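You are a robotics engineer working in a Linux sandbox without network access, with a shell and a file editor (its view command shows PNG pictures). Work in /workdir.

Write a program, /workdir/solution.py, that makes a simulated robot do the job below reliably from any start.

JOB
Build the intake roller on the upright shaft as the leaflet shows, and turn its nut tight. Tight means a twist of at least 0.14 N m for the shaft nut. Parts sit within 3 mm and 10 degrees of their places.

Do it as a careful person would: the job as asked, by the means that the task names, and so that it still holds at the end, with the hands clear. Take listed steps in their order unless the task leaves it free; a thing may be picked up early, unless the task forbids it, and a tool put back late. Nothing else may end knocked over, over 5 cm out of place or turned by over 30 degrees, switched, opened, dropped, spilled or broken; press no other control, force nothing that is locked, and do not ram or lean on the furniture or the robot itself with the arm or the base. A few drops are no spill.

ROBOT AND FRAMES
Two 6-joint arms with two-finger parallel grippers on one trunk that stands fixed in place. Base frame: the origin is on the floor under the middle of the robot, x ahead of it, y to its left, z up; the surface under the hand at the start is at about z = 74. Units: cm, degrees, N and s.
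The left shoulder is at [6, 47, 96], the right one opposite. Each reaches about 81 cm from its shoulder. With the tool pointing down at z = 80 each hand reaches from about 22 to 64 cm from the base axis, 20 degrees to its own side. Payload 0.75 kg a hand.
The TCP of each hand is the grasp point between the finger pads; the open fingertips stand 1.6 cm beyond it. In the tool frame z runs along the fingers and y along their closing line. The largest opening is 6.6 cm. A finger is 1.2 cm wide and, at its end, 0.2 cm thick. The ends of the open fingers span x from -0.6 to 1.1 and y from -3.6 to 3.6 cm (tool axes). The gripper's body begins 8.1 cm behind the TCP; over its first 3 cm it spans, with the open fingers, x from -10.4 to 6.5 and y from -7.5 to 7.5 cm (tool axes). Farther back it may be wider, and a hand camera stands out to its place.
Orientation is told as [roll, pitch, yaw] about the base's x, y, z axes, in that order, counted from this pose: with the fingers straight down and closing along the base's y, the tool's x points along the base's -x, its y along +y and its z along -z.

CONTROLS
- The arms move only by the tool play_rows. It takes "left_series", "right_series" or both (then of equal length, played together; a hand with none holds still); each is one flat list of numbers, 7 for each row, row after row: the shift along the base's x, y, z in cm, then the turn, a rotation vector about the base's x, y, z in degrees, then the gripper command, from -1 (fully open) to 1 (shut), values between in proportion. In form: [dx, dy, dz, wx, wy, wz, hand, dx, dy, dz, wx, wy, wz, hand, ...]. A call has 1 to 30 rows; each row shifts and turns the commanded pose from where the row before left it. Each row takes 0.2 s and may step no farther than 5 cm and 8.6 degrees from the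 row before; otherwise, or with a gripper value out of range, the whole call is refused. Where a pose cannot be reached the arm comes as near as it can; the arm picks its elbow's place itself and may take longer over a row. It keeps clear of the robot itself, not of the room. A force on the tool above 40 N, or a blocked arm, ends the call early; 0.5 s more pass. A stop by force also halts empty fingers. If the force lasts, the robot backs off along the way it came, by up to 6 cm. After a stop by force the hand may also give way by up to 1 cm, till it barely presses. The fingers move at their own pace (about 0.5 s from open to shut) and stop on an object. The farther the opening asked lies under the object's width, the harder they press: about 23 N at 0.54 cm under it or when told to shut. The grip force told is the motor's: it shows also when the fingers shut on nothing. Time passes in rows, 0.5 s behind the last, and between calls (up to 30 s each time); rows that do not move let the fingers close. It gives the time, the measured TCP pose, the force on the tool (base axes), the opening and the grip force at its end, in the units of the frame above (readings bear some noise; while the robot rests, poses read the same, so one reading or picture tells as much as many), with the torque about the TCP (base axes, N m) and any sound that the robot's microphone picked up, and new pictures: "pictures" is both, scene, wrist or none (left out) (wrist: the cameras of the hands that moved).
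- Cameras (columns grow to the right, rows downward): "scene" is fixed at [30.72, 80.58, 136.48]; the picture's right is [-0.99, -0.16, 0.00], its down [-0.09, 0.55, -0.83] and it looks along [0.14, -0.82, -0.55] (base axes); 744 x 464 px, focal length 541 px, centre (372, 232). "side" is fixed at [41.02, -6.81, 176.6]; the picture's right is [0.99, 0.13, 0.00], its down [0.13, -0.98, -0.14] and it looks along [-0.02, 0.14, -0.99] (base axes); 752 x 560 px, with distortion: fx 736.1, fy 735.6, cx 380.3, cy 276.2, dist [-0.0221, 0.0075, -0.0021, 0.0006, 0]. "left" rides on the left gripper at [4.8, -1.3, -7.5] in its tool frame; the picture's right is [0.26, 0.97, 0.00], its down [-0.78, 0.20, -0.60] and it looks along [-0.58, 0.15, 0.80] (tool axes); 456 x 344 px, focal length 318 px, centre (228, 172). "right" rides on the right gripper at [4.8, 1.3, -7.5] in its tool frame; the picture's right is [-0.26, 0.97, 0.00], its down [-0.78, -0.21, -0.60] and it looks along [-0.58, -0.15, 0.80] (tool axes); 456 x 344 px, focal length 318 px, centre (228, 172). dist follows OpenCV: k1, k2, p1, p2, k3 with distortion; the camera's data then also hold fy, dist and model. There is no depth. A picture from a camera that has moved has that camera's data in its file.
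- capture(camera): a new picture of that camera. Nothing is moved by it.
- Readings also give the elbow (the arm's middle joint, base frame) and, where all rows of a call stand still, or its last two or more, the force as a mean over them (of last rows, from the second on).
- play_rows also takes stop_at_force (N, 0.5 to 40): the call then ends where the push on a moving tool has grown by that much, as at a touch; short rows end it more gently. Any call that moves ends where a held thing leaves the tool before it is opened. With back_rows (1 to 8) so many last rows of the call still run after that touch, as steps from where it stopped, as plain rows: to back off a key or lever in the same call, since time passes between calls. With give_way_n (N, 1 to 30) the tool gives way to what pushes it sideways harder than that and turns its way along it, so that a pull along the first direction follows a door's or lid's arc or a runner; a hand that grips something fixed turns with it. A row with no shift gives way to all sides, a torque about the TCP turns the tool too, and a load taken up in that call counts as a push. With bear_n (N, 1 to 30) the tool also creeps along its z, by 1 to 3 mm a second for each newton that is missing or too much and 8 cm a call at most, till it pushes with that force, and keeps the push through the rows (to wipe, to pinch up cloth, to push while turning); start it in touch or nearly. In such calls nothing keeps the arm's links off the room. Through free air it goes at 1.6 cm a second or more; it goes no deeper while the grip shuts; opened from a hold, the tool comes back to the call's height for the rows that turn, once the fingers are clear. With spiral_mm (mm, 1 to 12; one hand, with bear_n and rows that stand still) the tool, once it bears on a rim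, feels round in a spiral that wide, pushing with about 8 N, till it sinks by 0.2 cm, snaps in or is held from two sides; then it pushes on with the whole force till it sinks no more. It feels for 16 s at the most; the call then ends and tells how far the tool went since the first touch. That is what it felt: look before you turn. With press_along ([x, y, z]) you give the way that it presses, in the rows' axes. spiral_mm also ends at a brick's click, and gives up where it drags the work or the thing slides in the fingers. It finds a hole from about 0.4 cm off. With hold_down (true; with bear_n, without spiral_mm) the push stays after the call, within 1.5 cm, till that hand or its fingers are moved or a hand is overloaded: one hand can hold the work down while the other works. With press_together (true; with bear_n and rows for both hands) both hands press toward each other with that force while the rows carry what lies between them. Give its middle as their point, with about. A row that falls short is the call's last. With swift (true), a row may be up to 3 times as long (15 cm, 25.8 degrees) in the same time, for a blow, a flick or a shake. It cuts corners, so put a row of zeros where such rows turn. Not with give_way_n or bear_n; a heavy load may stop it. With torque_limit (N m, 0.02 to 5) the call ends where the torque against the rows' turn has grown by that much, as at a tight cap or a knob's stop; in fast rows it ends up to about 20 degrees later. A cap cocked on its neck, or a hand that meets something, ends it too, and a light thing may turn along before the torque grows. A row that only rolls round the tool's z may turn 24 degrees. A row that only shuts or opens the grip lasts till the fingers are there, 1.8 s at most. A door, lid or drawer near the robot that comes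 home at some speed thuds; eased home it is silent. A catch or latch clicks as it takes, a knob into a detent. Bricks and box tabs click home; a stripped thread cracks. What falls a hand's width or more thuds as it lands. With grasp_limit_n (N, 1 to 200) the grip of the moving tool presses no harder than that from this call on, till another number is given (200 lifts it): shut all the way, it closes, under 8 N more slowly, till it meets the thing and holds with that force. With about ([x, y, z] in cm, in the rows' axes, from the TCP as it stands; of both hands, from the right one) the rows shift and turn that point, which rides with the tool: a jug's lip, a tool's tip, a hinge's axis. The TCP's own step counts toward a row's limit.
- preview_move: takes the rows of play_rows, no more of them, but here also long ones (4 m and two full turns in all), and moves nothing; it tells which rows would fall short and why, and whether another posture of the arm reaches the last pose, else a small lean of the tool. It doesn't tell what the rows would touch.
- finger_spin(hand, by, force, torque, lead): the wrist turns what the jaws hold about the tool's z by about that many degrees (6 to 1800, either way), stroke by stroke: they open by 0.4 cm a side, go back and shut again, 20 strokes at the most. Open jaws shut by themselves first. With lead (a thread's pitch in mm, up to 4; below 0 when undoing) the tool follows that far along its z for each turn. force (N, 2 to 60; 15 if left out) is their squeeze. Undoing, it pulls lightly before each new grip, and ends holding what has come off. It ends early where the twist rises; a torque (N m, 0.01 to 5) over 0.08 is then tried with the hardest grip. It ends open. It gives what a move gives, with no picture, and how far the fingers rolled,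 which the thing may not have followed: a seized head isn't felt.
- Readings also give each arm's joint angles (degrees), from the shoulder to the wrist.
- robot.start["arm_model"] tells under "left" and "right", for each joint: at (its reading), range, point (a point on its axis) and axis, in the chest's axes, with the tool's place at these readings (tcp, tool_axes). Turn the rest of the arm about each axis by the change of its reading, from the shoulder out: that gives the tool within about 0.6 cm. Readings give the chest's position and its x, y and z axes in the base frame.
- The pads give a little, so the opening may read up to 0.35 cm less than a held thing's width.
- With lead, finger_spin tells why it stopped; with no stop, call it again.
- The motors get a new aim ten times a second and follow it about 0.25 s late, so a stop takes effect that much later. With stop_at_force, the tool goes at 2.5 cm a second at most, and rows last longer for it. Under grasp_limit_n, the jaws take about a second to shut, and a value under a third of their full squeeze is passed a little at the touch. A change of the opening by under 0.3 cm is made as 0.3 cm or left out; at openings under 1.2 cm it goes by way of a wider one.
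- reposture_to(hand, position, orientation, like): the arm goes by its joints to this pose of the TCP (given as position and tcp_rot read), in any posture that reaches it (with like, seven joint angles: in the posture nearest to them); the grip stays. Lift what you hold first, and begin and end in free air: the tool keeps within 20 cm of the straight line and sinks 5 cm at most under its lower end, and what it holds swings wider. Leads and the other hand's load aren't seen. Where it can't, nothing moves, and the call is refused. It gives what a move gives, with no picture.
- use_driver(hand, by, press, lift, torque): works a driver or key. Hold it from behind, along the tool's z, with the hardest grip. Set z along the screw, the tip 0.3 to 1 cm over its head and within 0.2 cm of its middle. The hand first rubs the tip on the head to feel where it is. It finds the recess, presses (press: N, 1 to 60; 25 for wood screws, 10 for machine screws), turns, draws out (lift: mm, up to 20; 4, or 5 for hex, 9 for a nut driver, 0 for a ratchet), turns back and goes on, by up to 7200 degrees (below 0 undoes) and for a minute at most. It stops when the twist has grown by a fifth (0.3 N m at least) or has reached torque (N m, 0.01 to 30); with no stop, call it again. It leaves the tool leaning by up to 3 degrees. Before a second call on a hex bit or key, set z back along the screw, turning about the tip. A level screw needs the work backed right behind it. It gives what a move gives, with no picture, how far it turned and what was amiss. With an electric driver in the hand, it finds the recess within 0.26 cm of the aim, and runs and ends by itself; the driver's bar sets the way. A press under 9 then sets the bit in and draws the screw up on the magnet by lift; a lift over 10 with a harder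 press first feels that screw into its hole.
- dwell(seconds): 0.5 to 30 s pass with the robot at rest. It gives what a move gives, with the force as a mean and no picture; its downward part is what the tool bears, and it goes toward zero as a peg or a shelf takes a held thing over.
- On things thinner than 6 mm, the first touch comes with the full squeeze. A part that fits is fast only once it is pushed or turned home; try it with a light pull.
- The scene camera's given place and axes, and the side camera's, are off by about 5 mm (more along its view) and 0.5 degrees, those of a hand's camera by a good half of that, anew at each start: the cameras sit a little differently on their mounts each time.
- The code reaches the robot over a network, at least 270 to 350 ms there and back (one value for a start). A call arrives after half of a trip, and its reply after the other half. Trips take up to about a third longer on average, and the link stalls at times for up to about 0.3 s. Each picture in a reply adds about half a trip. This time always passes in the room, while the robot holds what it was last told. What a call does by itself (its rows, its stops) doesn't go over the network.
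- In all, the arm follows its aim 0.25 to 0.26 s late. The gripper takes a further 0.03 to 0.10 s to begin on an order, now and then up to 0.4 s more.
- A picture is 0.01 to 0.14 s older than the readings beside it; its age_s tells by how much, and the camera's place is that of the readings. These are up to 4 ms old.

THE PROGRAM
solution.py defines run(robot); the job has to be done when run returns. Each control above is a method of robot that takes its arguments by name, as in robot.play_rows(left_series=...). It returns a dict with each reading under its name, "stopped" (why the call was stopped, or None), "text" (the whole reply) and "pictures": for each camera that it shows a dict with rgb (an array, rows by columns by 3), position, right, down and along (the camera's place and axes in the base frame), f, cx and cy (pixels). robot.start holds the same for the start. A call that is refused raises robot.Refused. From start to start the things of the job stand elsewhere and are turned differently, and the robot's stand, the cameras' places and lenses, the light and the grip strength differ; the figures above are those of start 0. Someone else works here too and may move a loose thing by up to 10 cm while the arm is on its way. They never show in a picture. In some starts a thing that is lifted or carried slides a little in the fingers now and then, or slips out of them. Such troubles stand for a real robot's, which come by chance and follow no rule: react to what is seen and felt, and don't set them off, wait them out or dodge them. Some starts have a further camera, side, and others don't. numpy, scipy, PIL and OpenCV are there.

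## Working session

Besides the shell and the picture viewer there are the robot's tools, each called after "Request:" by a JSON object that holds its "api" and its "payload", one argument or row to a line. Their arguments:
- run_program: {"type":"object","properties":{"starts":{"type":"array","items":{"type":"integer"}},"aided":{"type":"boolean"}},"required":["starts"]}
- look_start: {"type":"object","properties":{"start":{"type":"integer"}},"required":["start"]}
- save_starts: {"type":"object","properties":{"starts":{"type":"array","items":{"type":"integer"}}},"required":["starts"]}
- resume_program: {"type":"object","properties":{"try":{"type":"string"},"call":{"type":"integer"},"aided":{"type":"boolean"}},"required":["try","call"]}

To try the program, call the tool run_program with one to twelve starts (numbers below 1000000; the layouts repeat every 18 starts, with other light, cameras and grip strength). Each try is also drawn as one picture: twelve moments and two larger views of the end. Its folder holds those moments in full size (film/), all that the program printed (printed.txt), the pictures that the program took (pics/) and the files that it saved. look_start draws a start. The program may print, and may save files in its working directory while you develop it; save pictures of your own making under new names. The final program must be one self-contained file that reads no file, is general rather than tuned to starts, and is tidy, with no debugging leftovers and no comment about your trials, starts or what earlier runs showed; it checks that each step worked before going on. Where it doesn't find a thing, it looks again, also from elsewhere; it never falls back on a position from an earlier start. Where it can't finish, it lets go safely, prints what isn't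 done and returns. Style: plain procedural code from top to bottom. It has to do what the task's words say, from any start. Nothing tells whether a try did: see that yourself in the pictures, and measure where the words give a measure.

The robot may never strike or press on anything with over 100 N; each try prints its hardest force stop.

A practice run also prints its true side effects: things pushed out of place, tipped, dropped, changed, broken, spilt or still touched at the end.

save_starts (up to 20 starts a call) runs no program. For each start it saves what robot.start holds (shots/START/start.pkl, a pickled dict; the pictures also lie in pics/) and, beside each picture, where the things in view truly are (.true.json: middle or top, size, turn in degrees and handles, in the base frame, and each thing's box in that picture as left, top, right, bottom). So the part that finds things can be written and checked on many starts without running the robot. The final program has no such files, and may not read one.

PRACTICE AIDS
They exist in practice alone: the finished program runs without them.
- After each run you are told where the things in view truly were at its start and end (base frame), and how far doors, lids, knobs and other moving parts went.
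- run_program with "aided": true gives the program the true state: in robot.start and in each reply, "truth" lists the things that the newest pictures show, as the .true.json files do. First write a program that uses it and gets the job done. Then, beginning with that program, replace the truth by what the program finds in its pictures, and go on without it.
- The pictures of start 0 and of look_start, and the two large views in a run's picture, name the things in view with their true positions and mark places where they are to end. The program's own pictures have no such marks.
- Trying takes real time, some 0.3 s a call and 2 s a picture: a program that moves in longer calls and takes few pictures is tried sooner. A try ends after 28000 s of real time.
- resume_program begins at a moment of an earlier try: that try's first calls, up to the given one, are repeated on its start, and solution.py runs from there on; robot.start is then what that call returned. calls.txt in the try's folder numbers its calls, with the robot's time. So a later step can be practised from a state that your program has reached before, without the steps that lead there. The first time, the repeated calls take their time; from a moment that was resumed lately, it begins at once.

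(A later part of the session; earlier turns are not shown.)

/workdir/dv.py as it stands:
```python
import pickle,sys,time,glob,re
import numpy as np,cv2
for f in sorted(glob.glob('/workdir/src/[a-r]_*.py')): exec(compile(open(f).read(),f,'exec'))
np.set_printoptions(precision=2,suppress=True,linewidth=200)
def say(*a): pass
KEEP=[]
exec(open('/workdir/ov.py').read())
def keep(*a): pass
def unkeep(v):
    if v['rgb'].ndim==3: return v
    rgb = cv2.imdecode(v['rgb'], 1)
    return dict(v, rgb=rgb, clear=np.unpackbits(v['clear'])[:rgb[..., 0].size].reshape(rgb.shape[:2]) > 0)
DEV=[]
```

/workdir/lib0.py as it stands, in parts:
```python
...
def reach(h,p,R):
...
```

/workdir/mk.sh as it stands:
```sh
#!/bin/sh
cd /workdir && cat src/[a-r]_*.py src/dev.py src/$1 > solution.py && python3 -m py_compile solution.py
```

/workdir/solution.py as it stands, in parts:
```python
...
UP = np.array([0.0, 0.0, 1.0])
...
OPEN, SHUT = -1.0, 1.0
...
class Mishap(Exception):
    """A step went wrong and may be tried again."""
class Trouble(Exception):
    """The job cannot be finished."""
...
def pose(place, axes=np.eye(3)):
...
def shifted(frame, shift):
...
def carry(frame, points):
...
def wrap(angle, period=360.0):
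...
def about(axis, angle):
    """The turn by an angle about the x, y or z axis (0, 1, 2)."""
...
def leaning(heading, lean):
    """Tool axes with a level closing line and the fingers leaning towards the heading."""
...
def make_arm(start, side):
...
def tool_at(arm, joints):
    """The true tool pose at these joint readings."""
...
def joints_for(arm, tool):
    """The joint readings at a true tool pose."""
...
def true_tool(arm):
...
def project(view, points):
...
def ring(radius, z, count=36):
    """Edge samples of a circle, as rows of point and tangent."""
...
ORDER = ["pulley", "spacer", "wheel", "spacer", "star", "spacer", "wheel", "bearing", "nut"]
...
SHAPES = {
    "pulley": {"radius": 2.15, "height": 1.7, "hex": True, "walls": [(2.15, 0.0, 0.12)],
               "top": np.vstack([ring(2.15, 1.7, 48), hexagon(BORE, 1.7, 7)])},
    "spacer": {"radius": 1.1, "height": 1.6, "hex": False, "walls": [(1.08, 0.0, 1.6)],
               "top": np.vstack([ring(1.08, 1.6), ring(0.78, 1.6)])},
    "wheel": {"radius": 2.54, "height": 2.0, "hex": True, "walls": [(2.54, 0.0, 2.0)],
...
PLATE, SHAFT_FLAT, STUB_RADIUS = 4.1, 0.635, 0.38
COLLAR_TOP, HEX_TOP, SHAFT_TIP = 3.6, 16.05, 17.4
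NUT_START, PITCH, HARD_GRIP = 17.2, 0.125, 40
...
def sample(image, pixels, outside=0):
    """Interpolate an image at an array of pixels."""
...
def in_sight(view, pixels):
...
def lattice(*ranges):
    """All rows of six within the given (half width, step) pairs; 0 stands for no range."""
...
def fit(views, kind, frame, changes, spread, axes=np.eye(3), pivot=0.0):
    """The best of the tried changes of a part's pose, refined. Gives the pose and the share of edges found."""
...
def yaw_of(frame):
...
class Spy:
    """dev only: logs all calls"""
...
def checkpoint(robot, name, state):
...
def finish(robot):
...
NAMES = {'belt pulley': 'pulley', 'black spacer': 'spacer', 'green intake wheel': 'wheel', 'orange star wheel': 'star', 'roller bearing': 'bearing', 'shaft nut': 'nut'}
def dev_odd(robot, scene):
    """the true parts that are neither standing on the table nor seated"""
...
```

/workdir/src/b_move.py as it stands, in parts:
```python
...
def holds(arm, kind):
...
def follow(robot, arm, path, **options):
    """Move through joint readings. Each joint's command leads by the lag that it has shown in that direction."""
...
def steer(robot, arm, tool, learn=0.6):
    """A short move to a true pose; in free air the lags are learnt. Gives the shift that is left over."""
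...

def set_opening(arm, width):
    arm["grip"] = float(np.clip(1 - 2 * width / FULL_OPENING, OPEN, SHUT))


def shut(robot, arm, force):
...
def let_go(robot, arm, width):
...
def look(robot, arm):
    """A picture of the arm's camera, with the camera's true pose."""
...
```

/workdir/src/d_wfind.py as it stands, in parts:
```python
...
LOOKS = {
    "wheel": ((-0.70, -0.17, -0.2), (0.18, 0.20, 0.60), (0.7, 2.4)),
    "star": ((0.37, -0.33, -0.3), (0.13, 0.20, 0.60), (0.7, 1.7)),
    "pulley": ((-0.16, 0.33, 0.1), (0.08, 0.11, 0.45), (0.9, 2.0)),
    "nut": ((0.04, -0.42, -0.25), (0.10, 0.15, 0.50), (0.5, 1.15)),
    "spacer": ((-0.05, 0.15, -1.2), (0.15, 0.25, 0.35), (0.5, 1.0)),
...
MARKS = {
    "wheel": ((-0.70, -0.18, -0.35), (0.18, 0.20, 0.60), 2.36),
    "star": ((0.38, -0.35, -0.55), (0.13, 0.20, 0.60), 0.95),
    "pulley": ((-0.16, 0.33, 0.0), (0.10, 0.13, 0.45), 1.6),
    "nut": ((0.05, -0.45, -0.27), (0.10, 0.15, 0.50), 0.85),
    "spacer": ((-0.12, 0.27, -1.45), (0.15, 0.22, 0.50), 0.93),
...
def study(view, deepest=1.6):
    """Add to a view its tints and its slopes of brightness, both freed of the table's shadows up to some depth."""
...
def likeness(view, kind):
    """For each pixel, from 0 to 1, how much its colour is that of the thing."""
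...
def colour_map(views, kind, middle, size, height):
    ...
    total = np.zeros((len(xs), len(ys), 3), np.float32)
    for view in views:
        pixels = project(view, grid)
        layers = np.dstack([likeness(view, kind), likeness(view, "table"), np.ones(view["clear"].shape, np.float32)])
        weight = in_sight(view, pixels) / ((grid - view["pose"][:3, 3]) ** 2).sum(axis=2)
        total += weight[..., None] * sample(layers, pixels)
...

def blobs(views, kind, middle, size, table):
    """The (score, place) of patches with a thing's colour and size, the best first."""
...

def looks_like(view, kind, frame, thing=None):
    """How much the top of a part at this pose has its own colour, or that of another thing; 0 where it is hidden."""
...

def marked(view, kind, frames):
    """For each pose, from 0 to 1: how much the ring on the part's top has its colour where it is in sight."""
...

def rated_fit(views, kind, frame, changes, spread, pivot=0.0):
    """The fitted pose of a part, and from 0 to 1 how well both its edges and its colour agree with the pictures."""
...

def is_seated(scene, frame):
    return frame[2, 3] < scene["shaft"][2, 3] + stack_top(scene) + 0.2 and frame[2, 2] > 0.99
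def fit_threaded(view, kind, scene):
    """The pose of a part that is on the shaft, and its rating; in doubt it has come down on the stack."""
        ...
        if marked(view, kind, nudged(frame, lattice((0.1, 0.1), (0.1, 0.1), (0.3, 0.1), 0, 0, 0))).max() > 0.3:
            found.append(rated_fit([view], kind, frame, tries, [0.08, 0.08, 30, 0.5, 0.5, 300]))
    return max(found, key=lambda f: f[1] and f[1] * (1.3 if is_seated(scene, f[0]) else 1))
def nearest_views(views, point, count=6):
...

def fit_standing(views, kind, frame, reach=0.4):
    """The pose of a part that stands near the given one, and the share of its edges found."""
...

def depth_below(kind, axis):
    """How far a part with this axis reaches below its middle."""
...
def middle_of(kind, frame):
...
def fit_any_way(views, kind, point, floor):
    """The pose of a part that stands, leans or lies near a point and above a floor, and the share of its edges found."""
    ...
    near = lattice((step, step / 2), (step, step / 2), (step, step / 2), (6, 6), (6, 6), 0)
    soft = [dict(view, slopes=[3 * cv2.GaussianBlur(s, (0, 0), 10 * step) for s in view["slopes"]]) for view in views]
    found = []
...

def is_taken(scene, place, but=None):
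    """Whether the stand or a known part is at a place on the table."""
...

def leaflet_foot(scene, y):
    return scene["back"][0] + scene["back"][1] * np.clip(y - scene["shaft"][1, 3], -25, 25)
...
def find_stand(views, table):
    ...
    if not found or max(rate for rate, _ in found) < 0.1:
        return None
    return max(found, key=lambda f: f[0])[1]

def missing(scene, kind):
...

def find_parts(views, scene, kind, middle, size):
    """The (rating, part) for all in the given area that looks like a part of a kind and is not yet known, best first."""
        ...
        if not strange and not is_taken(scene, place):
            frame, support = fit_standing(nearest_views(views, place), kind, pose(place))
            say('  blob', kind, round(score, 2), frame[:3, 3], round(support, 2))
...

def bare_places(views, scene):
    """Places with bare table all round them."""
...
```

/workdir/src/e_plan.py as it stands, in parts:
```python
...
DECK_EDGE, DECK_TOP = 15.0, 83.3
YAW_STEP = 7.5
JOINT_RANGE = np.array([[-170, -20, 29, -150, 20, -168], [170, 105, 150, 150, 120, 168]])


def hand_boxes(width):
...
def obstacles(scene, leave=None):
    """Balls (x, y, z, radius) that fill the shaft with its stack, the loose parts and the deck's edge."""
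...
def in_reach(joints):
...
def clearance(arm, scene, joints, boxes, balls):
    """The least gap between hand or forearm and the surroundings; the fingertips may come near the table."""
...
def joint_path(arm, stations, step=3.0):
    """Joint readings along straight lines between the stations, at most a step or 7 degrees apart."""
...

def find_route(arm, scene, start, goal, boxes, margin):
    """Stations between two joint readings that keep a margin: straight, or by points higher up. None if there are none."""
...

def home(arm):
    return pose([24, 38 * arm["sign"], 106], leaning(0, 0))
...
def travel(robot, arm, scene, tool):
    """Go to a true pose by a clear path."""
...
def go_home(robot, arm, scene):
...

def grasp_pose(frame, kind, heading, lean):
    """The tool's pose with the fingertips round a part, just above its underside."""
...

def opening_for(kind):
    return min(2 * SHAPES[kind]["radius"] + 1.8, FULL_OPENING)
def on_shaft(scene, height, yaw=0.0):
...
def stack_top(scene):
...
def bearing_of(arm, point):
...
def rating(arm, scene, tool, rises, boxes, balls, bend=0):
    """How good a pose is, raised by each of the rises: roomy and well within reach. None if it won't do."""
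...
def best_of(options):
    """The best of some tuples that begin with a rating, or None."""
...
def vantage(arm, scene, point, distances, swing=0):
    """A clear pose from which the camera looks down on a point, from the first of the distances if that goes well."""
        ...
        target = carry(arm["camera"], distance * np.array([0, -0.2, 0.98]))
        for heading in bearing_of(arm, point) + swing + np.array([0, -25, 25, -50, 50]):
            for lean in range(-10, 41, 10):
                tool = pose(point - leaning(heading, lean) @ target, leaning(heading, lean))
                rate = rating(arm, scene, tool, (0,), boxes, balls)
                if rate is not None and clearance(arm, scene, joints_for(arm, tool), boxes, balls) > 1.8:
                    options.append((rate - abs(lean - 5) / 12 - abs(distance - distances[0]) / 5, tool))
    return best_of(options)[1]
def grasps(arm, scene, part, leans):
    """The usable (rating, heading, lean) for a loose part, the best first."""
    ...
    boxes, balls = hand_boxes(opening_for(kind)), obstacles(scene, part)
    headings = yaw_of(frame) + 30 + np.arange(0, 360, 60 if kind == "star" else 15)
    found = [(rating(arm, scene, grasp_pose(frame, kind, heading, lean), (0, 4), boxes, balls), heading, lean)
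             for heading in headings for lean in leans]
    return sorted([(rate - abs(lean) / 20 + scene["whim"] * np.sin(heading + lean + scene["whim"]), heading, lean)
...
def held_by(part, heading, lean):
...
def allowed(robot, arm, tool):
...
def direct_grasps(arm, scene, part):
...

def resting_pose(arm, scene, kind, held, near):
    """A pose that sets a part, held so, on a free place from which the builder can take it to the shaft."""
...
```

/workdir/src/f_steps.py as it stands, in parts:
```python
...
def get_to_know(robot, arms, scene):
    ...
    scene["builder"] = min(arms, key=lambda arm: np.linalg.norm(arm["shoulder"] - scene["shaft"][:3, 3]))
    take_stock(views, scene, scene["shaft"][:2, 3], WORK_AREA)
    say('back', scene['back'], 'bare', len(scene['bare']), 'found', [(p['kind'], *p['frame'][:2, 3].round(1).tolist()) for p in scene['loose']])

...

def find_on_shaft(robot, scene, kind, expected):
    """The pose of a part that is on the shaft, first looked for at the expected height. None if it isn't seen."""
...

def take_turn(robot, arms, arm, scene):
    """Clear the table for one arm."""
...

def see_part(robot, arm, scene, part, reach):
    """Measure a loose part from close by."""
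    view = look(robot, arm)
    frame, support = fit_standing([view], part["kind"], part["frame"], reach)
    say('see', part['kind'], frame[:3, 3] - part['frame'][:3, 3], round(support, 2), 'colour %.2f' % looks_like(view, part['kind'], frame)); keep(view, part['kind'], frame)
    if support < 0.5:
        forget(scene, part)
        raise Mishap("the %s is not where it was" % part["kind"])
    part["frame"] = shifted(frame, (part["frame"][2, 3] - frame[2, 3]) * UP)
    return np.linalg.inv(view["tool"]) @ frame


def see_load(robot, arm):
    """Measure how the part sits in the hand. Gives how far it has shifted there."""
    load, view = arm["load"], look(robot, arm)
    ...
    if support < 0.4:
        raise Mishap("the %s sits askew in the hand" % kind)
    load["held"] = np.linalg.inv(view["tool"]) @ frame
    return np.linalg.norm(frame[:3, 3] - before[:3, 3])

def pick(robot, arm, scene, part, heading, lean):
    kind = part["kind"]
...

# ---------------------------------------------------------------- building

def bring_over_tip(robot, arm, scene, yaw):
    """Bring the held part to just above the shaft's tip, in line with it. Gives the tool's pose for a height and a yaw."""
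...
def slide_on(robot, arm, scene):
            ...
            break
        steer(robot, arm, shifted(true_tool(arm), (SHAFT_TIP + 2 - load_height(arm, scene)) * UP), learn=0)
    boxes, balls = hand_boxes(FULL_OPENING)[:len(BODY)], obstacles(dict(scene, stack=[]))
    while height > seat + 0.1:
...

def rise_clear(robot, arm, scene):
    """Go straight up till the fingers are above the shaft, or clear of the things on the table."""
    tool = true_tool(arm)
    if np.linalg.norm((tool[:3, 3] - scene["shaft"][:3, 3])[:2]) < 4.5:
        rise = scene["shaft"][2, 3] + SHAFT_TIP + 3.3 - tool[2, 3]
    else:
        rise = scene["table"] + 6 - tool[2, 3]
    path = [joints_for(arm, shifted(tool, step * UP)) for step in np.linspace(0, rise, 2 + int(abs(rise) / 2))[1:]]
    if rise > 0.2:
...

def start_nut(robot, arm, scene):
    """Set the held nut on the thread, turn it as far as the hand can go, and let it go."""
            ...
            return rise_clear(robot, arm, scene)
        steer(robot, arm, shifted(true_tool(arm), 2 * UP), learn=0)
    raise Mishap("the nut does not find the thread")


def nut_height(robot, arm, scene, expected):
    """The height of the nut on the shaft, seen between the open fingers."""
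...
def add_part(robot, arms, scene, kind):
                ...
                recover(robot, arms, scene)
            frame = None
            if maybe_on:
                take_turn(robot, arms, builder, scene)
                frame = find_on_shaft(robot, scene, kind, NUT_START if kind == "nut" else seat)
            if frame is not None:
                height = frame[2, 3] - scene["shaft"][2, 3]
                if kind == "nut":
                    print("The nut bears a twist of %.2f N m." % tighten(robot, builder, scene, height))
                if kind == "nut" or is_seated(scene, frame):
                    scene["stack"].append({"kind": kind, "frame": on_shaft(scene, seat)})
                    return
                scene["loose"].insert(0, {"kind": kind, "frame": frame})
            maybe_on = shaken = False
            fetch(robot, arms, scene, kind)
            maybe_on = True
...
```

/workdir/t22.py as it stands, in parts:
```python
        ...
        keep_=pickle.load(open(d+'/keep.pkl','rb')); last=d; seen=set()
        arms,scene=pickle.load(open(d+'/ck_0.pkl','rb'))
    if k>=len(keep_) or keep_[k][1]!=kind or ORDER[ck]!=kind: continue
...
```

```bash
cd /workdir && python3 - <<'E'
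def rep(s,a,b):
    assert a in s, a
    return s.replace(a,b)
def between(s,a,b,new):
    i=s.index(a); j=s.index(b,i); return s[:i]+new+s[j:]

p='src/d_wfind.py'; s=open(p).read()
s=between(s,'def fit_standing','def depth_below','''def fit_near(views, kind, frame, reach=0.4):
    """The pose of a part that rests near the given one, and the share of its edges found."""
    tries = lattice((reach, 0.08), (reach, 0.08), 0, 0, 0, (30, 6) if SHAPES[kind]["hex"] else 0)
    tries[:, 3:] = tries[:, 5:] * frame[:3, 2]
    spread = [2, 2, 0.08, 0, 0, 100] if frame[2, 2] > 0.9999 else [2, 2, 0.15, 10, 10, 10]
    return fit(views, kind, frame, tries, spread, pivot=SHAPES[kind]["height"] / 2)


def tilt_of(kind, frame):
    """The angle by which a part is off from standing the right way up."""
    return np.degrees(np.arccos(np.clip(frame[2, 2] if "over" in SHAPES[kind] else abs(frame[2, 2]), -1, 1)))


def stands(scene, kind, frame):
    return tilt_of(kind, frame) < 5 and middle_of(kind, frame)[2] < scene["table"] + SHAPES[kind]["height"] / 2 + 0.35


''')
s=rep(s,'fit_standing(nearest_views(views, place), kind, pose(place))','fit_near(nearest_views(views, place), kind, pose(place))')
s=between(s,'def is_taken','def leaflet_foot','')
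s=between(s,'def find_parts','def bare_places','''def is_accounted_for(scene, kind, place):
    """Whether what looks like a part of a kind at this place is already known to be something else."""
    known = [middle_of(part["kind"], part["frame"]) for part in scene["loose"]] + scene["strangers"].get(kind, [])
    return place[0] > leaflet_foot(scene, place[1]) or any(np.linalg.norm((place - other)[:2]) < 1.6 for other in known)


def find_parts(views, scene, kind, middle, size):
    """The (rating, part) for all in the given area that looks like a standing part of a kind, the best first."""
    found = []
    for score, place in blobs(views, kind, middle, size, scene["table"]):
        if not is_accounted_for(scene, kind, place) and abs(place - scene["shaft"][:3, 3])[:2].max() > PLATE + 0.5:
            frame, support = fit_near(nearest_views(views, place), kind, pose(place))
            say('  blob', kind, round(score, 2), frame[:3, 3], round(support, 2))
            found.append((score * support * (support > 0.5), {"kind": kind, "frame": frame}))
    return sorted(found, key=lambda f: -f[0])


def take_stock(views, scene, kinds, middle, size):
    """Forget the parts in whose place the bare table shows, and find the missing ones of some kinds that stand.
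    What else looks like a kind of part, when all of them are first found, belongs to other jobs and is noted."""
    def gone(part):
        near = nearest_views(views, part["frame"][:3, 3], 3)
        return len(near) > 0 and np.mean([shows_table(view, part["kind"], part["frame"]) for view in near]) > 0.36

    scene["loose"] = [part for part in scene["loose"] if not gone(part)]
    for kind in kinds:
        count = missing(scene, kind)
        found = find_parts(views, scene, kind, middle, size) if count > 0 else []
        scene["loose"] += [part for rate, part in found[:count] if rate > 0.12]
        if missing(scene, kind) == 0:
            scene["strangers"].setdefault(kind, [part["frame"][:3, 3] for _, part in found[count:]])


''')
s=between(s,'def looks_like','def marked','''def shows_table(view, kind, frame):
    """How much the bare table shows where the top of a part at this pose should."""
    face = np.vstack([ring(r, SHAPES[kind]["height"], 16)[:, :3] for r in np.linspace(*LOOKS[kind][2], 5)[1:-1]])
    pixels = project(view, carry(frame, face))
    return (sample(likeness(view, "table"), pixels) * in_sight(view, pixels)).mean()


''')
s=between(s,'def rated_fit','def is_seated','''def rated(views, kind, frame, support):
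    """A fitted pose with its rating: from 0 to 1, how well both edges and colour agree with the pictures."""
    return frame, support * np.sqrt(np.mean([marked(view, kind, frame[None]) for view in views]))


''')
s=rep(s,'found.append(rated_fit([view], kind, frame, tries, [0.08, 0.08, 30, 0.5, 0.5, 300]))','found.append(rated([view], kind, *fit([view], kind, frame, tries, [0.08, 0.08, 30, 0.5, 0.5, 300])))')
open(p,'w').write(s)

p='src/e_plan.py'; s=open(p).read()
s=rep(s,'YAW_STEP = 7.5\n','YAW_STEP = 7.5\nLEANS = range(-35, 46, 5)\n')
s=between(s,'def find_route','def home','''def low_ways(arm, start, goal):
    """Pairs of stations that keep a load low over the table till it is beside its goal."""
    low, high = tool_at(arm, start)[:3, 3], tool_at(arm, goal)
    back = np.degrees(np.arctan2(*(low - high[:3, 3])[1::-1]))
    sides = [(far, about(2, back + way)[:, 0]) for way in (0, 40, -40, 80, -80) for far in (9, 12, 15)]
    pairs = [[joints_for(arm, shifted(high, shift)) for shift in (far * side + (low[2] + 1.5 - high[2, 3]) * UP, 6 * side)]
             for far, side in sides]
    return [pair for pair in pairs if high[2, 3] > low[2] + 8 and all(in_reach(joints) for joints in pair)]


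def find_route(arm, scene, start, goal, boxes, margin):
    """Stations between two joint readings that keep a margin: low with a load, straight, or by points higher up.
    None if there are none."""
    balls = obstacles(scene)
    ends = [clearance(arm, scene, joints, boxes, balls) for joints in (start, goal)]
    top = scene["table"] + SHAFT_TIP + 7
    detours = []
    for joints in (start, goal):
        tool = tool_at(arm, joints)
        rise = max(top - tool[2, 3], 1.0)
        shifts = [rise * UP] + [rise * UP + far * about(2, way)[:, 0] for far in (5, 10) for way in range(0, 360, 45)]
        detours.append([q for q in (joints_for(arm, shifted(tool, shift)) for shift in shifts) if in_reach(q)])

    def clear(stations):
        for joints in joint_path(arm, stations, 1.5):
            wanted = min([margin] + [gap - 0.2 + 0.04 * margin * np.linalg.norm(joints - end)
                                     for gap, end in zip(ends, (start, goal))])
            if clearance(arm, scene, joints, boxes, balls) < wanted:
                return False
        return True

    for vias in (low_ways(arm, start, goal) if arm["load"] is not None else []) + [[]]:
        if clear([start, *vias, goal]):
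            say('  low way', len(vias)) if arm["load"] is not None else None
            return [start, *vias, goal]
    out = next((q for q in detours[0] if clear([start, q])), None)
    back = next((q for q in detours[1] if clear([q, goal])), None)
    for vias in ([out], [back], [out, back], [out, joints_for(arm, home(arm)), back]):
        if all(via is not None for via in vias) and clear([start, *vias, goal]):
            return [start, *vias, goal]
    return None


''')
s=between(s,'def grasp_pose','def opening_for','''def lies(frame):
    return abs(frame[2, 2]) < 0.7


def grasp_pose(frame, kind, heading, lean):
    """The tool's pose with the fingertips round a part, just above its underside."""
    axes = leaning(heading, lean)
    c, s = np.cos(np.radians(lean)), abs(np.sin(np.radians(lean)))
    below = min(SHAPES[kind]["radius"], 1.3) if lies(frame) else SHAPES[kind]["height"] / 2
    through = 0.85 if kind == "nut" and frame[2, 2] > 0.7 else max(below, 0.6)
    point = middle_of(kind, frame) + (through - below) * UP
    return pose(point - (0.3 + 1.6 * c + 0.7 * s - through) / c * axes[:, 2], axes)


def headings_for(kind, frame):
    """The headings at which the fingers close across a part's axis; on the star they meet two of its tips."""
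    if lies(frame):
        return [np.degrees(np.arctan2(frame[1, 2], frame[0, 2])) + way for way in (0, 180)]
    headings = yaw_of(frame) + 30 + np.arange(0, 360, 60 if kind == "star" else 15)
    return [heading for heading in headings if abs(about(2, heading)[:, 1] @ frame[:3, 2]) < 0.24]


''')
s=rep(s,'''        for heading in bearing_of(arm, point) + swing + np.array([0, -25, 25, -50, 50]):
            for lean in range(-10, 41, 10):
                tool = pose(point - leaning(heading, lean) @ target, leaning(heading, lean))
''','''        for aside in (0, -25, 25, -50, 50):
            for lean in range(-10, 41, 10):
                axes = leaning(bearing_of(arm, point) + swing + aside, lean)
                tool = pose(point - axes @ target, axes)
''')
s=rep(s,'rate - abs(lean - 5) / 12 - abs(distance - distances[0]) / 5, tool)','rate - abs(lean - 5) / 12 - abs(aside) / 30 - (distance - distances[0]) / 5, tool)')
s=rep(s,'''    headings = yaw_of(frame) + 30 + np.arange(0, 360, 60 if kind == "star" else 15)
    found''','''    found''')
s=rep(s,'for heading in headings for lean in leans]','for heading in headings_for(kind, frame) for lean in leans]')
i=s.index('def resting_pose')
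s=s[:i]+'''def resting_leans(kind, held):
    """The (tilt of the part, lean of the hand) at which a part, held so, may be set down, the most upright first."""
    return sorted((tilt_of(kind, leaning(0, lean) @ held[:3, :3]), lean) for lean in LEANS)


def on_table(kind, held, place, axes):
    """The tool's pose with these axes at which a part, held so, is over a place and it or the fingers are at the table."""
    frame = pose(np.zeros(3), axes) @ held
    x, y, z = middle_of(kind, frame)
    lowest = min(z - depth_below(kind, frame[:3, 2]), 1.6 * axes[2, 2] - 0.7 * abs(axes[2, 0]) - 0.2)
    return pose(place - [x, y, lowest], axes)


def resting_pose(arm, scene, kind, held, near):
    """A free place from which the builder can take a part to the shaft, and the tool's axes that set it down there
    as upright as may be. None if there is none."""
    builder = scene["builder"]
    taken = [(scene["shaft"][:3, 3], 11)] + [(part["frame"][:3, 3], 7) for part in scene["loose"]]
    places = [p for p in scene["bare"] if p[0] > DECK_EDGE + 13 and all(np.linalg.norm(p - q) > room for q, room in taken)]
    places.sort(key=lambda p: np.linalg.norm(p - near) + 3 * max(np.hypot(*(p - builder["shoulder"])[:2]), 52))
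    boxes, balls = hand_boxes(opening_for(kind)), obstacles(scene)
    for _, lean in resting_leans(kind, held)[:4]:
        for place in places:
            tools = [on_table(kind, held, place, leaning(heading, lean)) for heading in range(0, 360, 20)]
            best = best_of((rating(arm, scene, tool, (0, 4), boxes, balls, 35), tool) for tool in tools)
            if best is not None and direct_grasps(
                    builder, scene, {"kind": kind, "frame": pose(place, about(2, yaw_of(best[1] @ held)))}):
                return place, best[1][:3, :3]
    return None


def relay_grasp(robot, arms, scene, part):
    """An arm, a heading and a lean with which a part can be set upright within the builder's reach."""
    kind, frame = part["kind"], part["frame"]
    without = dict(scene, loose=[other for other in scene["loose"] if other is not part])
    options = [(rate - max(resting_leans(kind, held_by(part, heading, lean))[0][0], 20) / 4, heading, lean, k)
               for k, arm in enumerate(arms) for lean in LEANS for rate, heading, _ in grasps(arm, scene, part, [lean])[:3]]
    for _, heading, lean, k in sorted(options, reverse=True):
        if (allowed(robot, arms[k], grasp_pose(frame, kind, heading, lean))
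                and resting_pose(arms[k], without, kind, held_by(part, heading, lean), frame[:3, 3]) is not None):
            return arms[k], heading, lean
    raise Trouble("the %s cannot be reached" % kind)
'''
open(p,'w').write(s)

p='src/f_steps.py'; s=open(p).read()
s=rep(s,'take_stock(views, scene, scene["shaft"][:2, 3], WORK_AREA)\n    say','take_stock(views, scene, MARKS, scene["shaft"][:2, 3], WORK_AREA)\n    say')
s=between(s,'def find_on_shaft','def take_turn','''def look_round(robot, arms, scene, point, distances, swings=(0, 70, -70)):
    """Pictures of a point from several sides, by the arm that gets to most of them, or else by the nearer one."""
    plans = []
    for arm in sorted(arms, key=lambda arm: np.linalg.norm(arm["shoulder"] - point) - 8 * (arm is scene["builder"])):
        tools = [vantage(arm, scene, point, distances, swing) for swing in swings]
        plans.append((arm, [tool for tool in tools if tool is not None]))
        if len(plans[-1][1]) == len(swings):
            break
    arm, tools = max(plans, key=lambda plan: len(plan[1]))
    take_turn(robot, arms, arm, scene)
    arm["grip"], views = OPEN, []
    for tool in tools:
        travel(robot, arm, scene, tool)
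        views.append(look(robot, arm))
    return views


def look_at_shaft(robot, arms, scene, height, swings):
    views = look_round(robot, arms, scene, carry(scene["shaft"], height * UP), (13, 16, 19, 22, 25, 28), swings)
    for view in views:
        view["shaft"] = scene["shaft"][:3, 3]
        study(view, 0)
    return views


def find_on_shaft(robot, arms, scene, kind):
    """The pose of a part that is on the shaft or hangs on its tip. None if it isn't seen there."""
    found = [(None, 0.4)]
    for swing in (0, -50):
        for view in look_at_shaft(robot, arms, scene, stack_top(scene) + 1, [swing]):
            frame, rate = fit_threaded(view, kind, scene)
            say('on shaft?', kind, 'rate %.2f' % rate, None if frame is None else frame[:3, 3] - on_shaft(scene, stack_top(scene))[:3, 3]); keep(view, kind, on_shaft(scene, stack_top(scene)) if frame is None else frame)
            if rate > 0.4 and (kind == "nut" or is_seated(scene, frame)):
                return frame
            found.append((frame, rate))
    views = look_at_shaft(robot, arms, scene, SHAFT_TIP, (0, 70, -70))
    found += [fit_threaded(view, kind, scene) for view in views]
    if views:
        found.append(rated(views, kind, *fit_any_way(views, kind, scene["shaft"][:3, 3], scene["shaft"][2, 3] + HEX_TOP - 0.9)))
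        say('on tip?', [round(f[1], 2) for f in found], tilt_of(kind, found[-1][0]), middle_of(kind, found[-1][0]) - scene['shaft'][:3, 3]); keep(views[0], kind, found[-1][0])
    return max(found, key=lambda f: f[1])[0]


def find_again(robot, arms, scene, kind, views, middle, size):
    """Take stock from the views, and look closely at all that has the colour of a missing part, however it may lie."""
    take_stock(views, scene, [other for other in MARKS if other != kind], middle, size)
    places = [place for _, place in blobs(views, kind, middle, size, scene["table"])]
    for place in [place for place in places if not is_accounted_for(scene, kind, place)][:4]:
        near = look_round(robot, arms, scene, place + UP, (15, 18, 21, 24, 28)) if missing(scene, kind) > 0 else []
        if near:
            frame, support = fit_any_way(near, kind, place, scene["table"])
            say('EXAMINE', kind, place, middle_of(kind, frame) - place, 'tilt %.0f' % tilt_of(kind, frame), round(support, 2), len(near)); keep(near[0], kind, frame)
            if stands(scene, kind, frame):
                place = np.r_[middle_of(kind, frame)[:2], scene["table"]]
                frame, support = fit_near(near, kind, pose(place))
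            if support > 0.55 and not is_accounted_for(scene, kind, middle_of(kind, frame)):
                scene["loose"].insert(0, {"kind": kind, "frame": frame})


def search(robot, arms, scene, kind):
    """Find the missing parts of a kind: round the place where one was last, then, if none is known, all over the table."""
    def known():
        return any(part["kind"] == kind for part in scene["loose"])

    if missing(scene, kind) > 0:
        point = np.r_[scene["last seen"][:2], scene["table"]]
        find_again(robot, arms, scene, kind, look_round(robot, arms, scene, point, (27, 31, 35)), point[:2], (16, 16))
    for shift in SURVEY_SHIFTS:
        if not known():
            say('SURVEY')
            for arm in arms:
                go_home(robot, arm, scene)
            find_again(robot, arms, scene, kind, survey(robot, arms, shift), scene["shaft"][:2, 3], WORK_AREA)
    if not known():
        raise Trouble("the %s was not found" % kind)


''')
s=between(s,'def see_part','def see_load','''def see_part(robot, arm, scene, part, reach):
    """Measure a loose part from close by. Gives its pose in the tool's frame."""
    kind, view = part["kind"], look(robot, arm)
    frame, support = fit_near([view], kind, part["frame"], reach)
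    say('see', kind, frame[:3, 3] - part['frame'][:3, 3], round(support, 2)); keep(view, kind, frame)
    if support < 0.5:
        forget(scene, part)
        raise Mishap("the %s is not where it was" % kind)
    part["frame"] = shifted(frame, (middle_of(kind, part["frame"]) - middle_of(kind, frame)) * UP)
    return np.linalg.inv(view["tool"]) @ frame


''')
s=rep(s,'''Gives how far it has shifted there."""''','''Gives how far it has shifted there, or None if it isn't made out."""''')
s=rep(s,'''        raise Mishap("the %s sits askew in the hand" % kind)
    load["held"]''','''        return None
    load["held"]''')
s=between(s,'def pick(','# ---------------------------------------------------------------- building','''def check_load(robot, arm):
    moved = see_load(robot, arm)
    if moved is None:
        raise Mishap("the %s sits askew in the hand" % arm["load"]["kind"])
    return moved


def pick(robot, arm, scene, part, heading, lean):
    kind, standing = part["kind"], stands(scene, part["kind"], part["frame"])
    say('PICK', kind, arm['side'], round(wrap(heading)), lean, 'tilt %.0f' % tilt_of(kind, part['frame']))

    def tool_for(rise):
        headings = headings_for(kind, part["frame"]) if kind == "star" or lies(part["frame"]) else []
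        nearest = min(headings, key=lambda other: abs(wrap(other - heading)), default=heading)
        return shifted(grasp_pose(part["frame"], kind, nearest, lean), rise * UP)

    set_opening(arm, opening_for(kind))
    in_line = shifted(tool_for(4), -4 * np.tan(np.radians(max(lean - 10, 0))) * about(2, heading)[:, 0])
    roomy = clearance(arm, scene, joints_for(arm, in_line), hand_boxes(opening_for(kind)), obstacles(scene, part)) > 1.5
    travel(robot, arm, scene, in_line if roomy and in_line[0, 3] > min(tool_for(4)[0, 3], DECK_EDGE + 14) else tool_for(4))
    see_part(robot, arm, scene, part, 0.8)
    for rise in (3.2, SHAPES[kind]["height"] + 0.5):
        steer(robot, arm, tool_for(rise))
    see_part(robot, arm, scene, part, 0.4)
    for rise in (1.1, 0.5, 0):
        left = steer(robot, arm, tool_for(rise))
        if np.linalg.norm(left) > 0.35:
            left = steer(robot, arm, tool_for(rise), learn=0.3)
        if left[2] < -0.7:
            forget(scene, part)
            raise Mishap("the fingers met something at the %s" % kind)
    if np.linalg.norm(left) > 0.2:
        steer(robot, arm, tool_for(0))
    shut(robot, arm, 20)
    if not holds(arm, kind):
        forget(scene, part)
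        raise Mishap("the fingers missed the %s" % kind)
    held = see_part(robot, arm, scene, part, 0.5) if standing else np.linalg.inv(true_tool(arm)) @ part["frame"]
    arm["load"] = {"kind": kind, "held": held}
    forget(scene, part)
    height = middle_of(kind, part["frame"])[2] - scene["table"]
    rise(robot, arm, 4 if height < COLLAR_TOP + 0.5 else SHAFT_TIP + 3 - height)
    see_load(robot, arm)


def set_down(robot, arm, scene):
    """Put the held part on a free place, as upright as the hand can turn it."""
    load, kind = arm["load"], arm["load"]["kind"]
    spot = resting_pose(arm, scene, kind, load["held"], true_tool(arm)[:3, 3])
    if spot is None:
        raise Trouble("there is no place to set the %s down" % kind)
    travel(robot, arm, scene, shifted(on_table(kind, load["held"], *spot), 4 * UP))
    seen = see_load(robot, arm) is not None
    tool = on_table(kind, load["held"], *spot)
    frame = tool @ load["held"]
    say('SET DOWN', kind, spot[0], 'tilt %.0f' % tilt_of(kind, frame), seen)
    for height in (2.5, 1.3, 0.6, 0 if seen else 0.3):
        steer(robot, arm, shifted(tool, height * UP), learn=0.6 * (height > 0.5))
    let_go(robot, arm, opening_for(kind))
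    scene["last seen"] = spot[0]
    if seen and tilt_of(kind, frame) < 5 and frame[2, 2] > 0:
        scene["loose"].insert(0, {"kind": kind, "frame": pose(spot[0], about(2, yaw_of(frame)))})
    rise(robot, arm, 5)


def fetch(robot, arms, scene, kind):
    """Get a part into the builder's hand. One that doesn't stand, or is out of its reach, is first put elsewhere."""
    builder = scene["builder"]
    for _ in range(6):
        search(robot, arms, scene, kind)
        take_turn(robot, arms, builder, scene)
        parts = [part for part in scene["loose"] if part["kind"] == kind]
        fallen = [part for part in parts if not stands(scene, kind, part["frame"])]
        plans = [(*plan, k) for k, part in enumerate(parts) if not fallen for plan in direct_grasps(builder, scene, part)]
        for _, heading, lean, k in sorted(plans, reverse=True):
            if allowed(robot, builder, grasp_pose(parts[k]["frame"], kind, heading, lean)):
                return pick(robot, builder, scene, parts[k], heading, lean)
        go_home(robot, builder, scene)
        part = (fallen + parts)[0]
        arm, heading, lean = relay_grasp(robot, arms, scene, part)
        pick(robot, arm, scene, part, heading, lean)
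        set_down(robot, arm, scene)
    raise Trouble("the %s cannot be set up within reach" % kind)


''')
s=s.replace('    rise(robot, arm, 4 if','    go_up(robot, arm, 4 if').replace('    rise(robot, arm, 5)','    go_up(robot, arm, 5)')
i=s.index('def bring_over_tip'); j=s.index('def nut_height')
s=s[:i]+s[i:j].replace('see_load(','check_load(')+s[j:]
s=between(s,'def rise_clear','def start_nut','''def rise_clear(robot, arm, scene):
    """Go straight up till the fingers are above the shaft, or clear of the things on the table."""
    tool = true_tool(arm)
    at_shaft = np.linalg.norm((tool[:3, 3] - scene["shaft"][:3, 3])[:2]) < 4.5
    go_up(robot, arm, (scene["shaft"][2, 3] + SHAFT_TIP + 3.3 if at_shaft else scene["table"] + 6) - tool[2, 3])


''')
s=rep(s,'''        steer(robot, arm, shifted(true_tool(arm), (SHAFT_TIP + 2 - load_height(arm, scene)) * UP), learn=0)
''','''        go_up(robot, arm, SHAFT_TIP + 2 - load_height(arm, scene))
''')
s=rep(s,'''        steer(robot, arm, shifted(true_tool(arm), 2 * UP), learn=0)
    raise''','''        go_up(robot, arm, 2)
    raise''')
s=rep(s,'''            frame = None
            if maybe_on:
                take_turn(robot, arms, builder, scene)
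                frame = find_on_shaft(robot, scene, kind, NUT_START if kind == "nut" else seat)
            if frame is not None:
                height = frame[2, 3] - scene["shaft"][2, 3]
                if kind == "nut":
                    print("The nut bears a twist of %.2f N m." % tighten(robot, builder, scene, height))
                if kind == "nut" or is_seated(scene, frame):
                    scene["stack"].append({"kind": kind, "frame": on_shaft(scene, seat)})
                    return
                scene["loose"].insert(0, {"kind": kind, "frame": frame})
            maybe_on = shaken = False
''','''            frame = find_on_shaft(robot, arms, scene, kind) if maybe_on else None
            if frame is not None:
                threaded = kind == "nut" and tilt_of(kind, frame) < 8
                if threaded:
                    take_turn(robot, arms, builder, scene)
                    twist = tighten(robot, builder, scene, frame[2, 3] - scene["shaft"][2, 3])
                    print("The nut bears a twist of %.2f N m." % twist)
                if threaded or is_seated(scene, frame):
                    scene["stack"].append({"kind": kind, "frame": on_shaft(scene, seat)})
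                    return
                scene["loose"].insert(0, {"kind": kind, "frame": frame})
            maybe_on = shaken = False
''')
open(p,'w').write(s)

p='src/b_move.py'; s=open(p).read()
s=rep(s,'def set_opening','''def go_up(robot, arm, rise):
    """Go straight up, as far as the arm reaches."""
    tool = true_tool(arm)
    path = [joints_for(arm, shifted(tool, step * UP)) for step in np.linspace(0, rise, 2 + int(abs(rise) / 1.5))[1:]]
    if rise > 0.2:
        follow(robot, arm, [joints for joints in path if joints[2] > 20], rest=1)


def set_opening''')
open(p,'w').write(s)
p='src/d_wfind.py'; s=open(p).read()
s=rep(s,'''    soft = [dict(view, slopes=''','''    for view in views:
        if "slopes" not in view:
            study(view)
    soft = [dict(view, slopes=''')
open(p,'w').write(s)
E
cat > src/t_drop.py <<'E'
_S = {}
def dev_truth(robot):
    scene = _S['scene']
    odd, every = dev_odd(robot, scene)
    moved = [(NAMES[t['name']], t['centre'], t['tilt']) for t in every if not any(np.linalg.norm(np.array(t['centre']) - c) < 0.3 for c in _S['was'])]
    say('LANDED', 'odd' if odd else 'fine', moved, 'shaft', scene['shaft'][:2, 3], 'stack', stack_top(scene))
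def run(robot):
    robot = Spy(robot)  #DEV
    arms = [make_arm(robot.start, side) for side in ("left", "right")]
    scene = {"loose": [], "stack": [], "strangers": {}, "whim": 0.0}
    robot.arms = arms; _S.update(arms=arms, scene=scene)
    rng = np.random.default_rng(int(abs(robot.start['left_position'][0]) * 1000) + 1)
    try:
        get_to_know(robot, arms, scene)
        scene["last seen"] = scene["shaft"][:3, 3]
        measure_shaft(robot, scene)
        for k, kind in enumerate(list(ORDER)):
            checkpoint(robot, str(k), (arms, scene))  #DEV
            _S['was'] = [np.array(t['centre']) for t in dev_odd(robot, scene)[1]]
            robot.drop_in = int(rng.integers(8, 30)) if rng.random() < 0.6 or k >= 7 else None
            if kind == 'nut':
                globals()['tighten'] = lambda *a: 0.0
            add_part(robot, arms, scene, kind)
        for arm in arms:
            go_home(robot, arm, scene)
    except (Trouble, Mishap) as trouble:
        print("Not done:", trouble)
    finally:
        finish(robot)
E
./mk.sh t_drop.py && python3 -m pyflakes solution.py 2>&1 | head; cat > t26.py <<'E'
exec(open('dv.py').read())
class R:
    def preview_move(s,**k): return {'text':''}
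for f in sorted(glob.glob('runs/027_*/odd_*.pkl')):
    t,kind,views,sc=pickle.load(open(f,'rb'))
    if len(views)<4 or f[14:16]=='57': continue
    arms,scene=pickle.load(open(f[:17]+'ck_0.pkl','rb')); sc['builder']=scene['builder']; scene=sc; scene['loose'].pop()
    for v in views: study(v)
    c=np.array(t['centre']); c[:2]+=(scene['shaft'][:2,3]-[[36,-2],[51,3],[46,-22],[36,3],[46,-7],[46,8],[46,3],[51,-7],[46,-7]][['56','59','63','64','65','68','69','70','71'].index(f[14:16])])
    F,sup=fit_any_way(views[-3:],kind,c,scene['table'] if c[2]<85 else scene['shaft'][2,3]+HEX_TOP-0.9)
    part={'kind':kind,'frame':F}; scene['loose'].append(part); t0=time.time()
    try:
        arm,h,l=relay_grasp(R(),arms,scene,part); held=held_by(part,h,l); scene['loose'].pop()
        pl,ax=resting_pose(arm,scene,kind,held,F[:3,3])
        print(f[14:16]+f[-6:-4],kind,round(tilt_of(kind,F)),arm['side'],round(h),l,'->',pl[:2],round(tilt_of(kind,ax@held[:3,:3])),'%.0fs'%(time.time()-t0))
    except Trouble as e: print(f[14:16]+f[-6:-4],kind,e,c,'%.0fs'%(time.time()-t0))
E
python3 t26.py
```

```text
python3.13: No module named pyflakes
56_1 wheel 23 left 257 5 -> [29.83  9.03] 2 0s
59_2 spacer 89 right 8 -25 -> [30.93  1.84] 19 0s
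63_1 nut 178 right 30 -35 -> [ 30.44 -11.1 ] 102 1s
64_1 wheel 21 left 279 0 -> [41.74 21.2 ] 5 0s
64_2 spacer the spacer cannot be reached [28.02  2.37 75.1 ] 0s
64_3 star 13 left 301 5 -> [36.94 14.  ] 11 0s
65_1 bearing 15 right 257 -30 -> [ 37.99 -15.4 ] 8 1s
65_2 nut 89 right 41 0 -> [ 52.39 -25.  ] 44 0s
68_1 spacer 90 left 155 -25 -> [54.17 28.46] 20 1s
68_2 wheel the wheel cannot be reached [ 19.31 -10.14  76.2 ] 0s
68_3 spacer 89 left 16 -25 -> [34.97 30.86] 19 1s
68_4 star 17 right 50 15 -> [32.57  2.06] 2 0s
68_5 nut 1 right 59 5 -> [34.97  4.46] 1 1s
69_1 pulley 89 left 37 -25 -> [38.22 11.99] 19 0s
69_3 wheel 4 left 300 0 -> [38.22 14.39] 1 1s
70_1 wheel 9 left 147 -30 -> [35.84 -5.57] 8 0s
70_2 nut 179 right 150 -35 -> [38.24 -7.97] 100 1s
71_1 wheel 11 right 46 10 -> [ 35.36 -10.48] 8 0s
```

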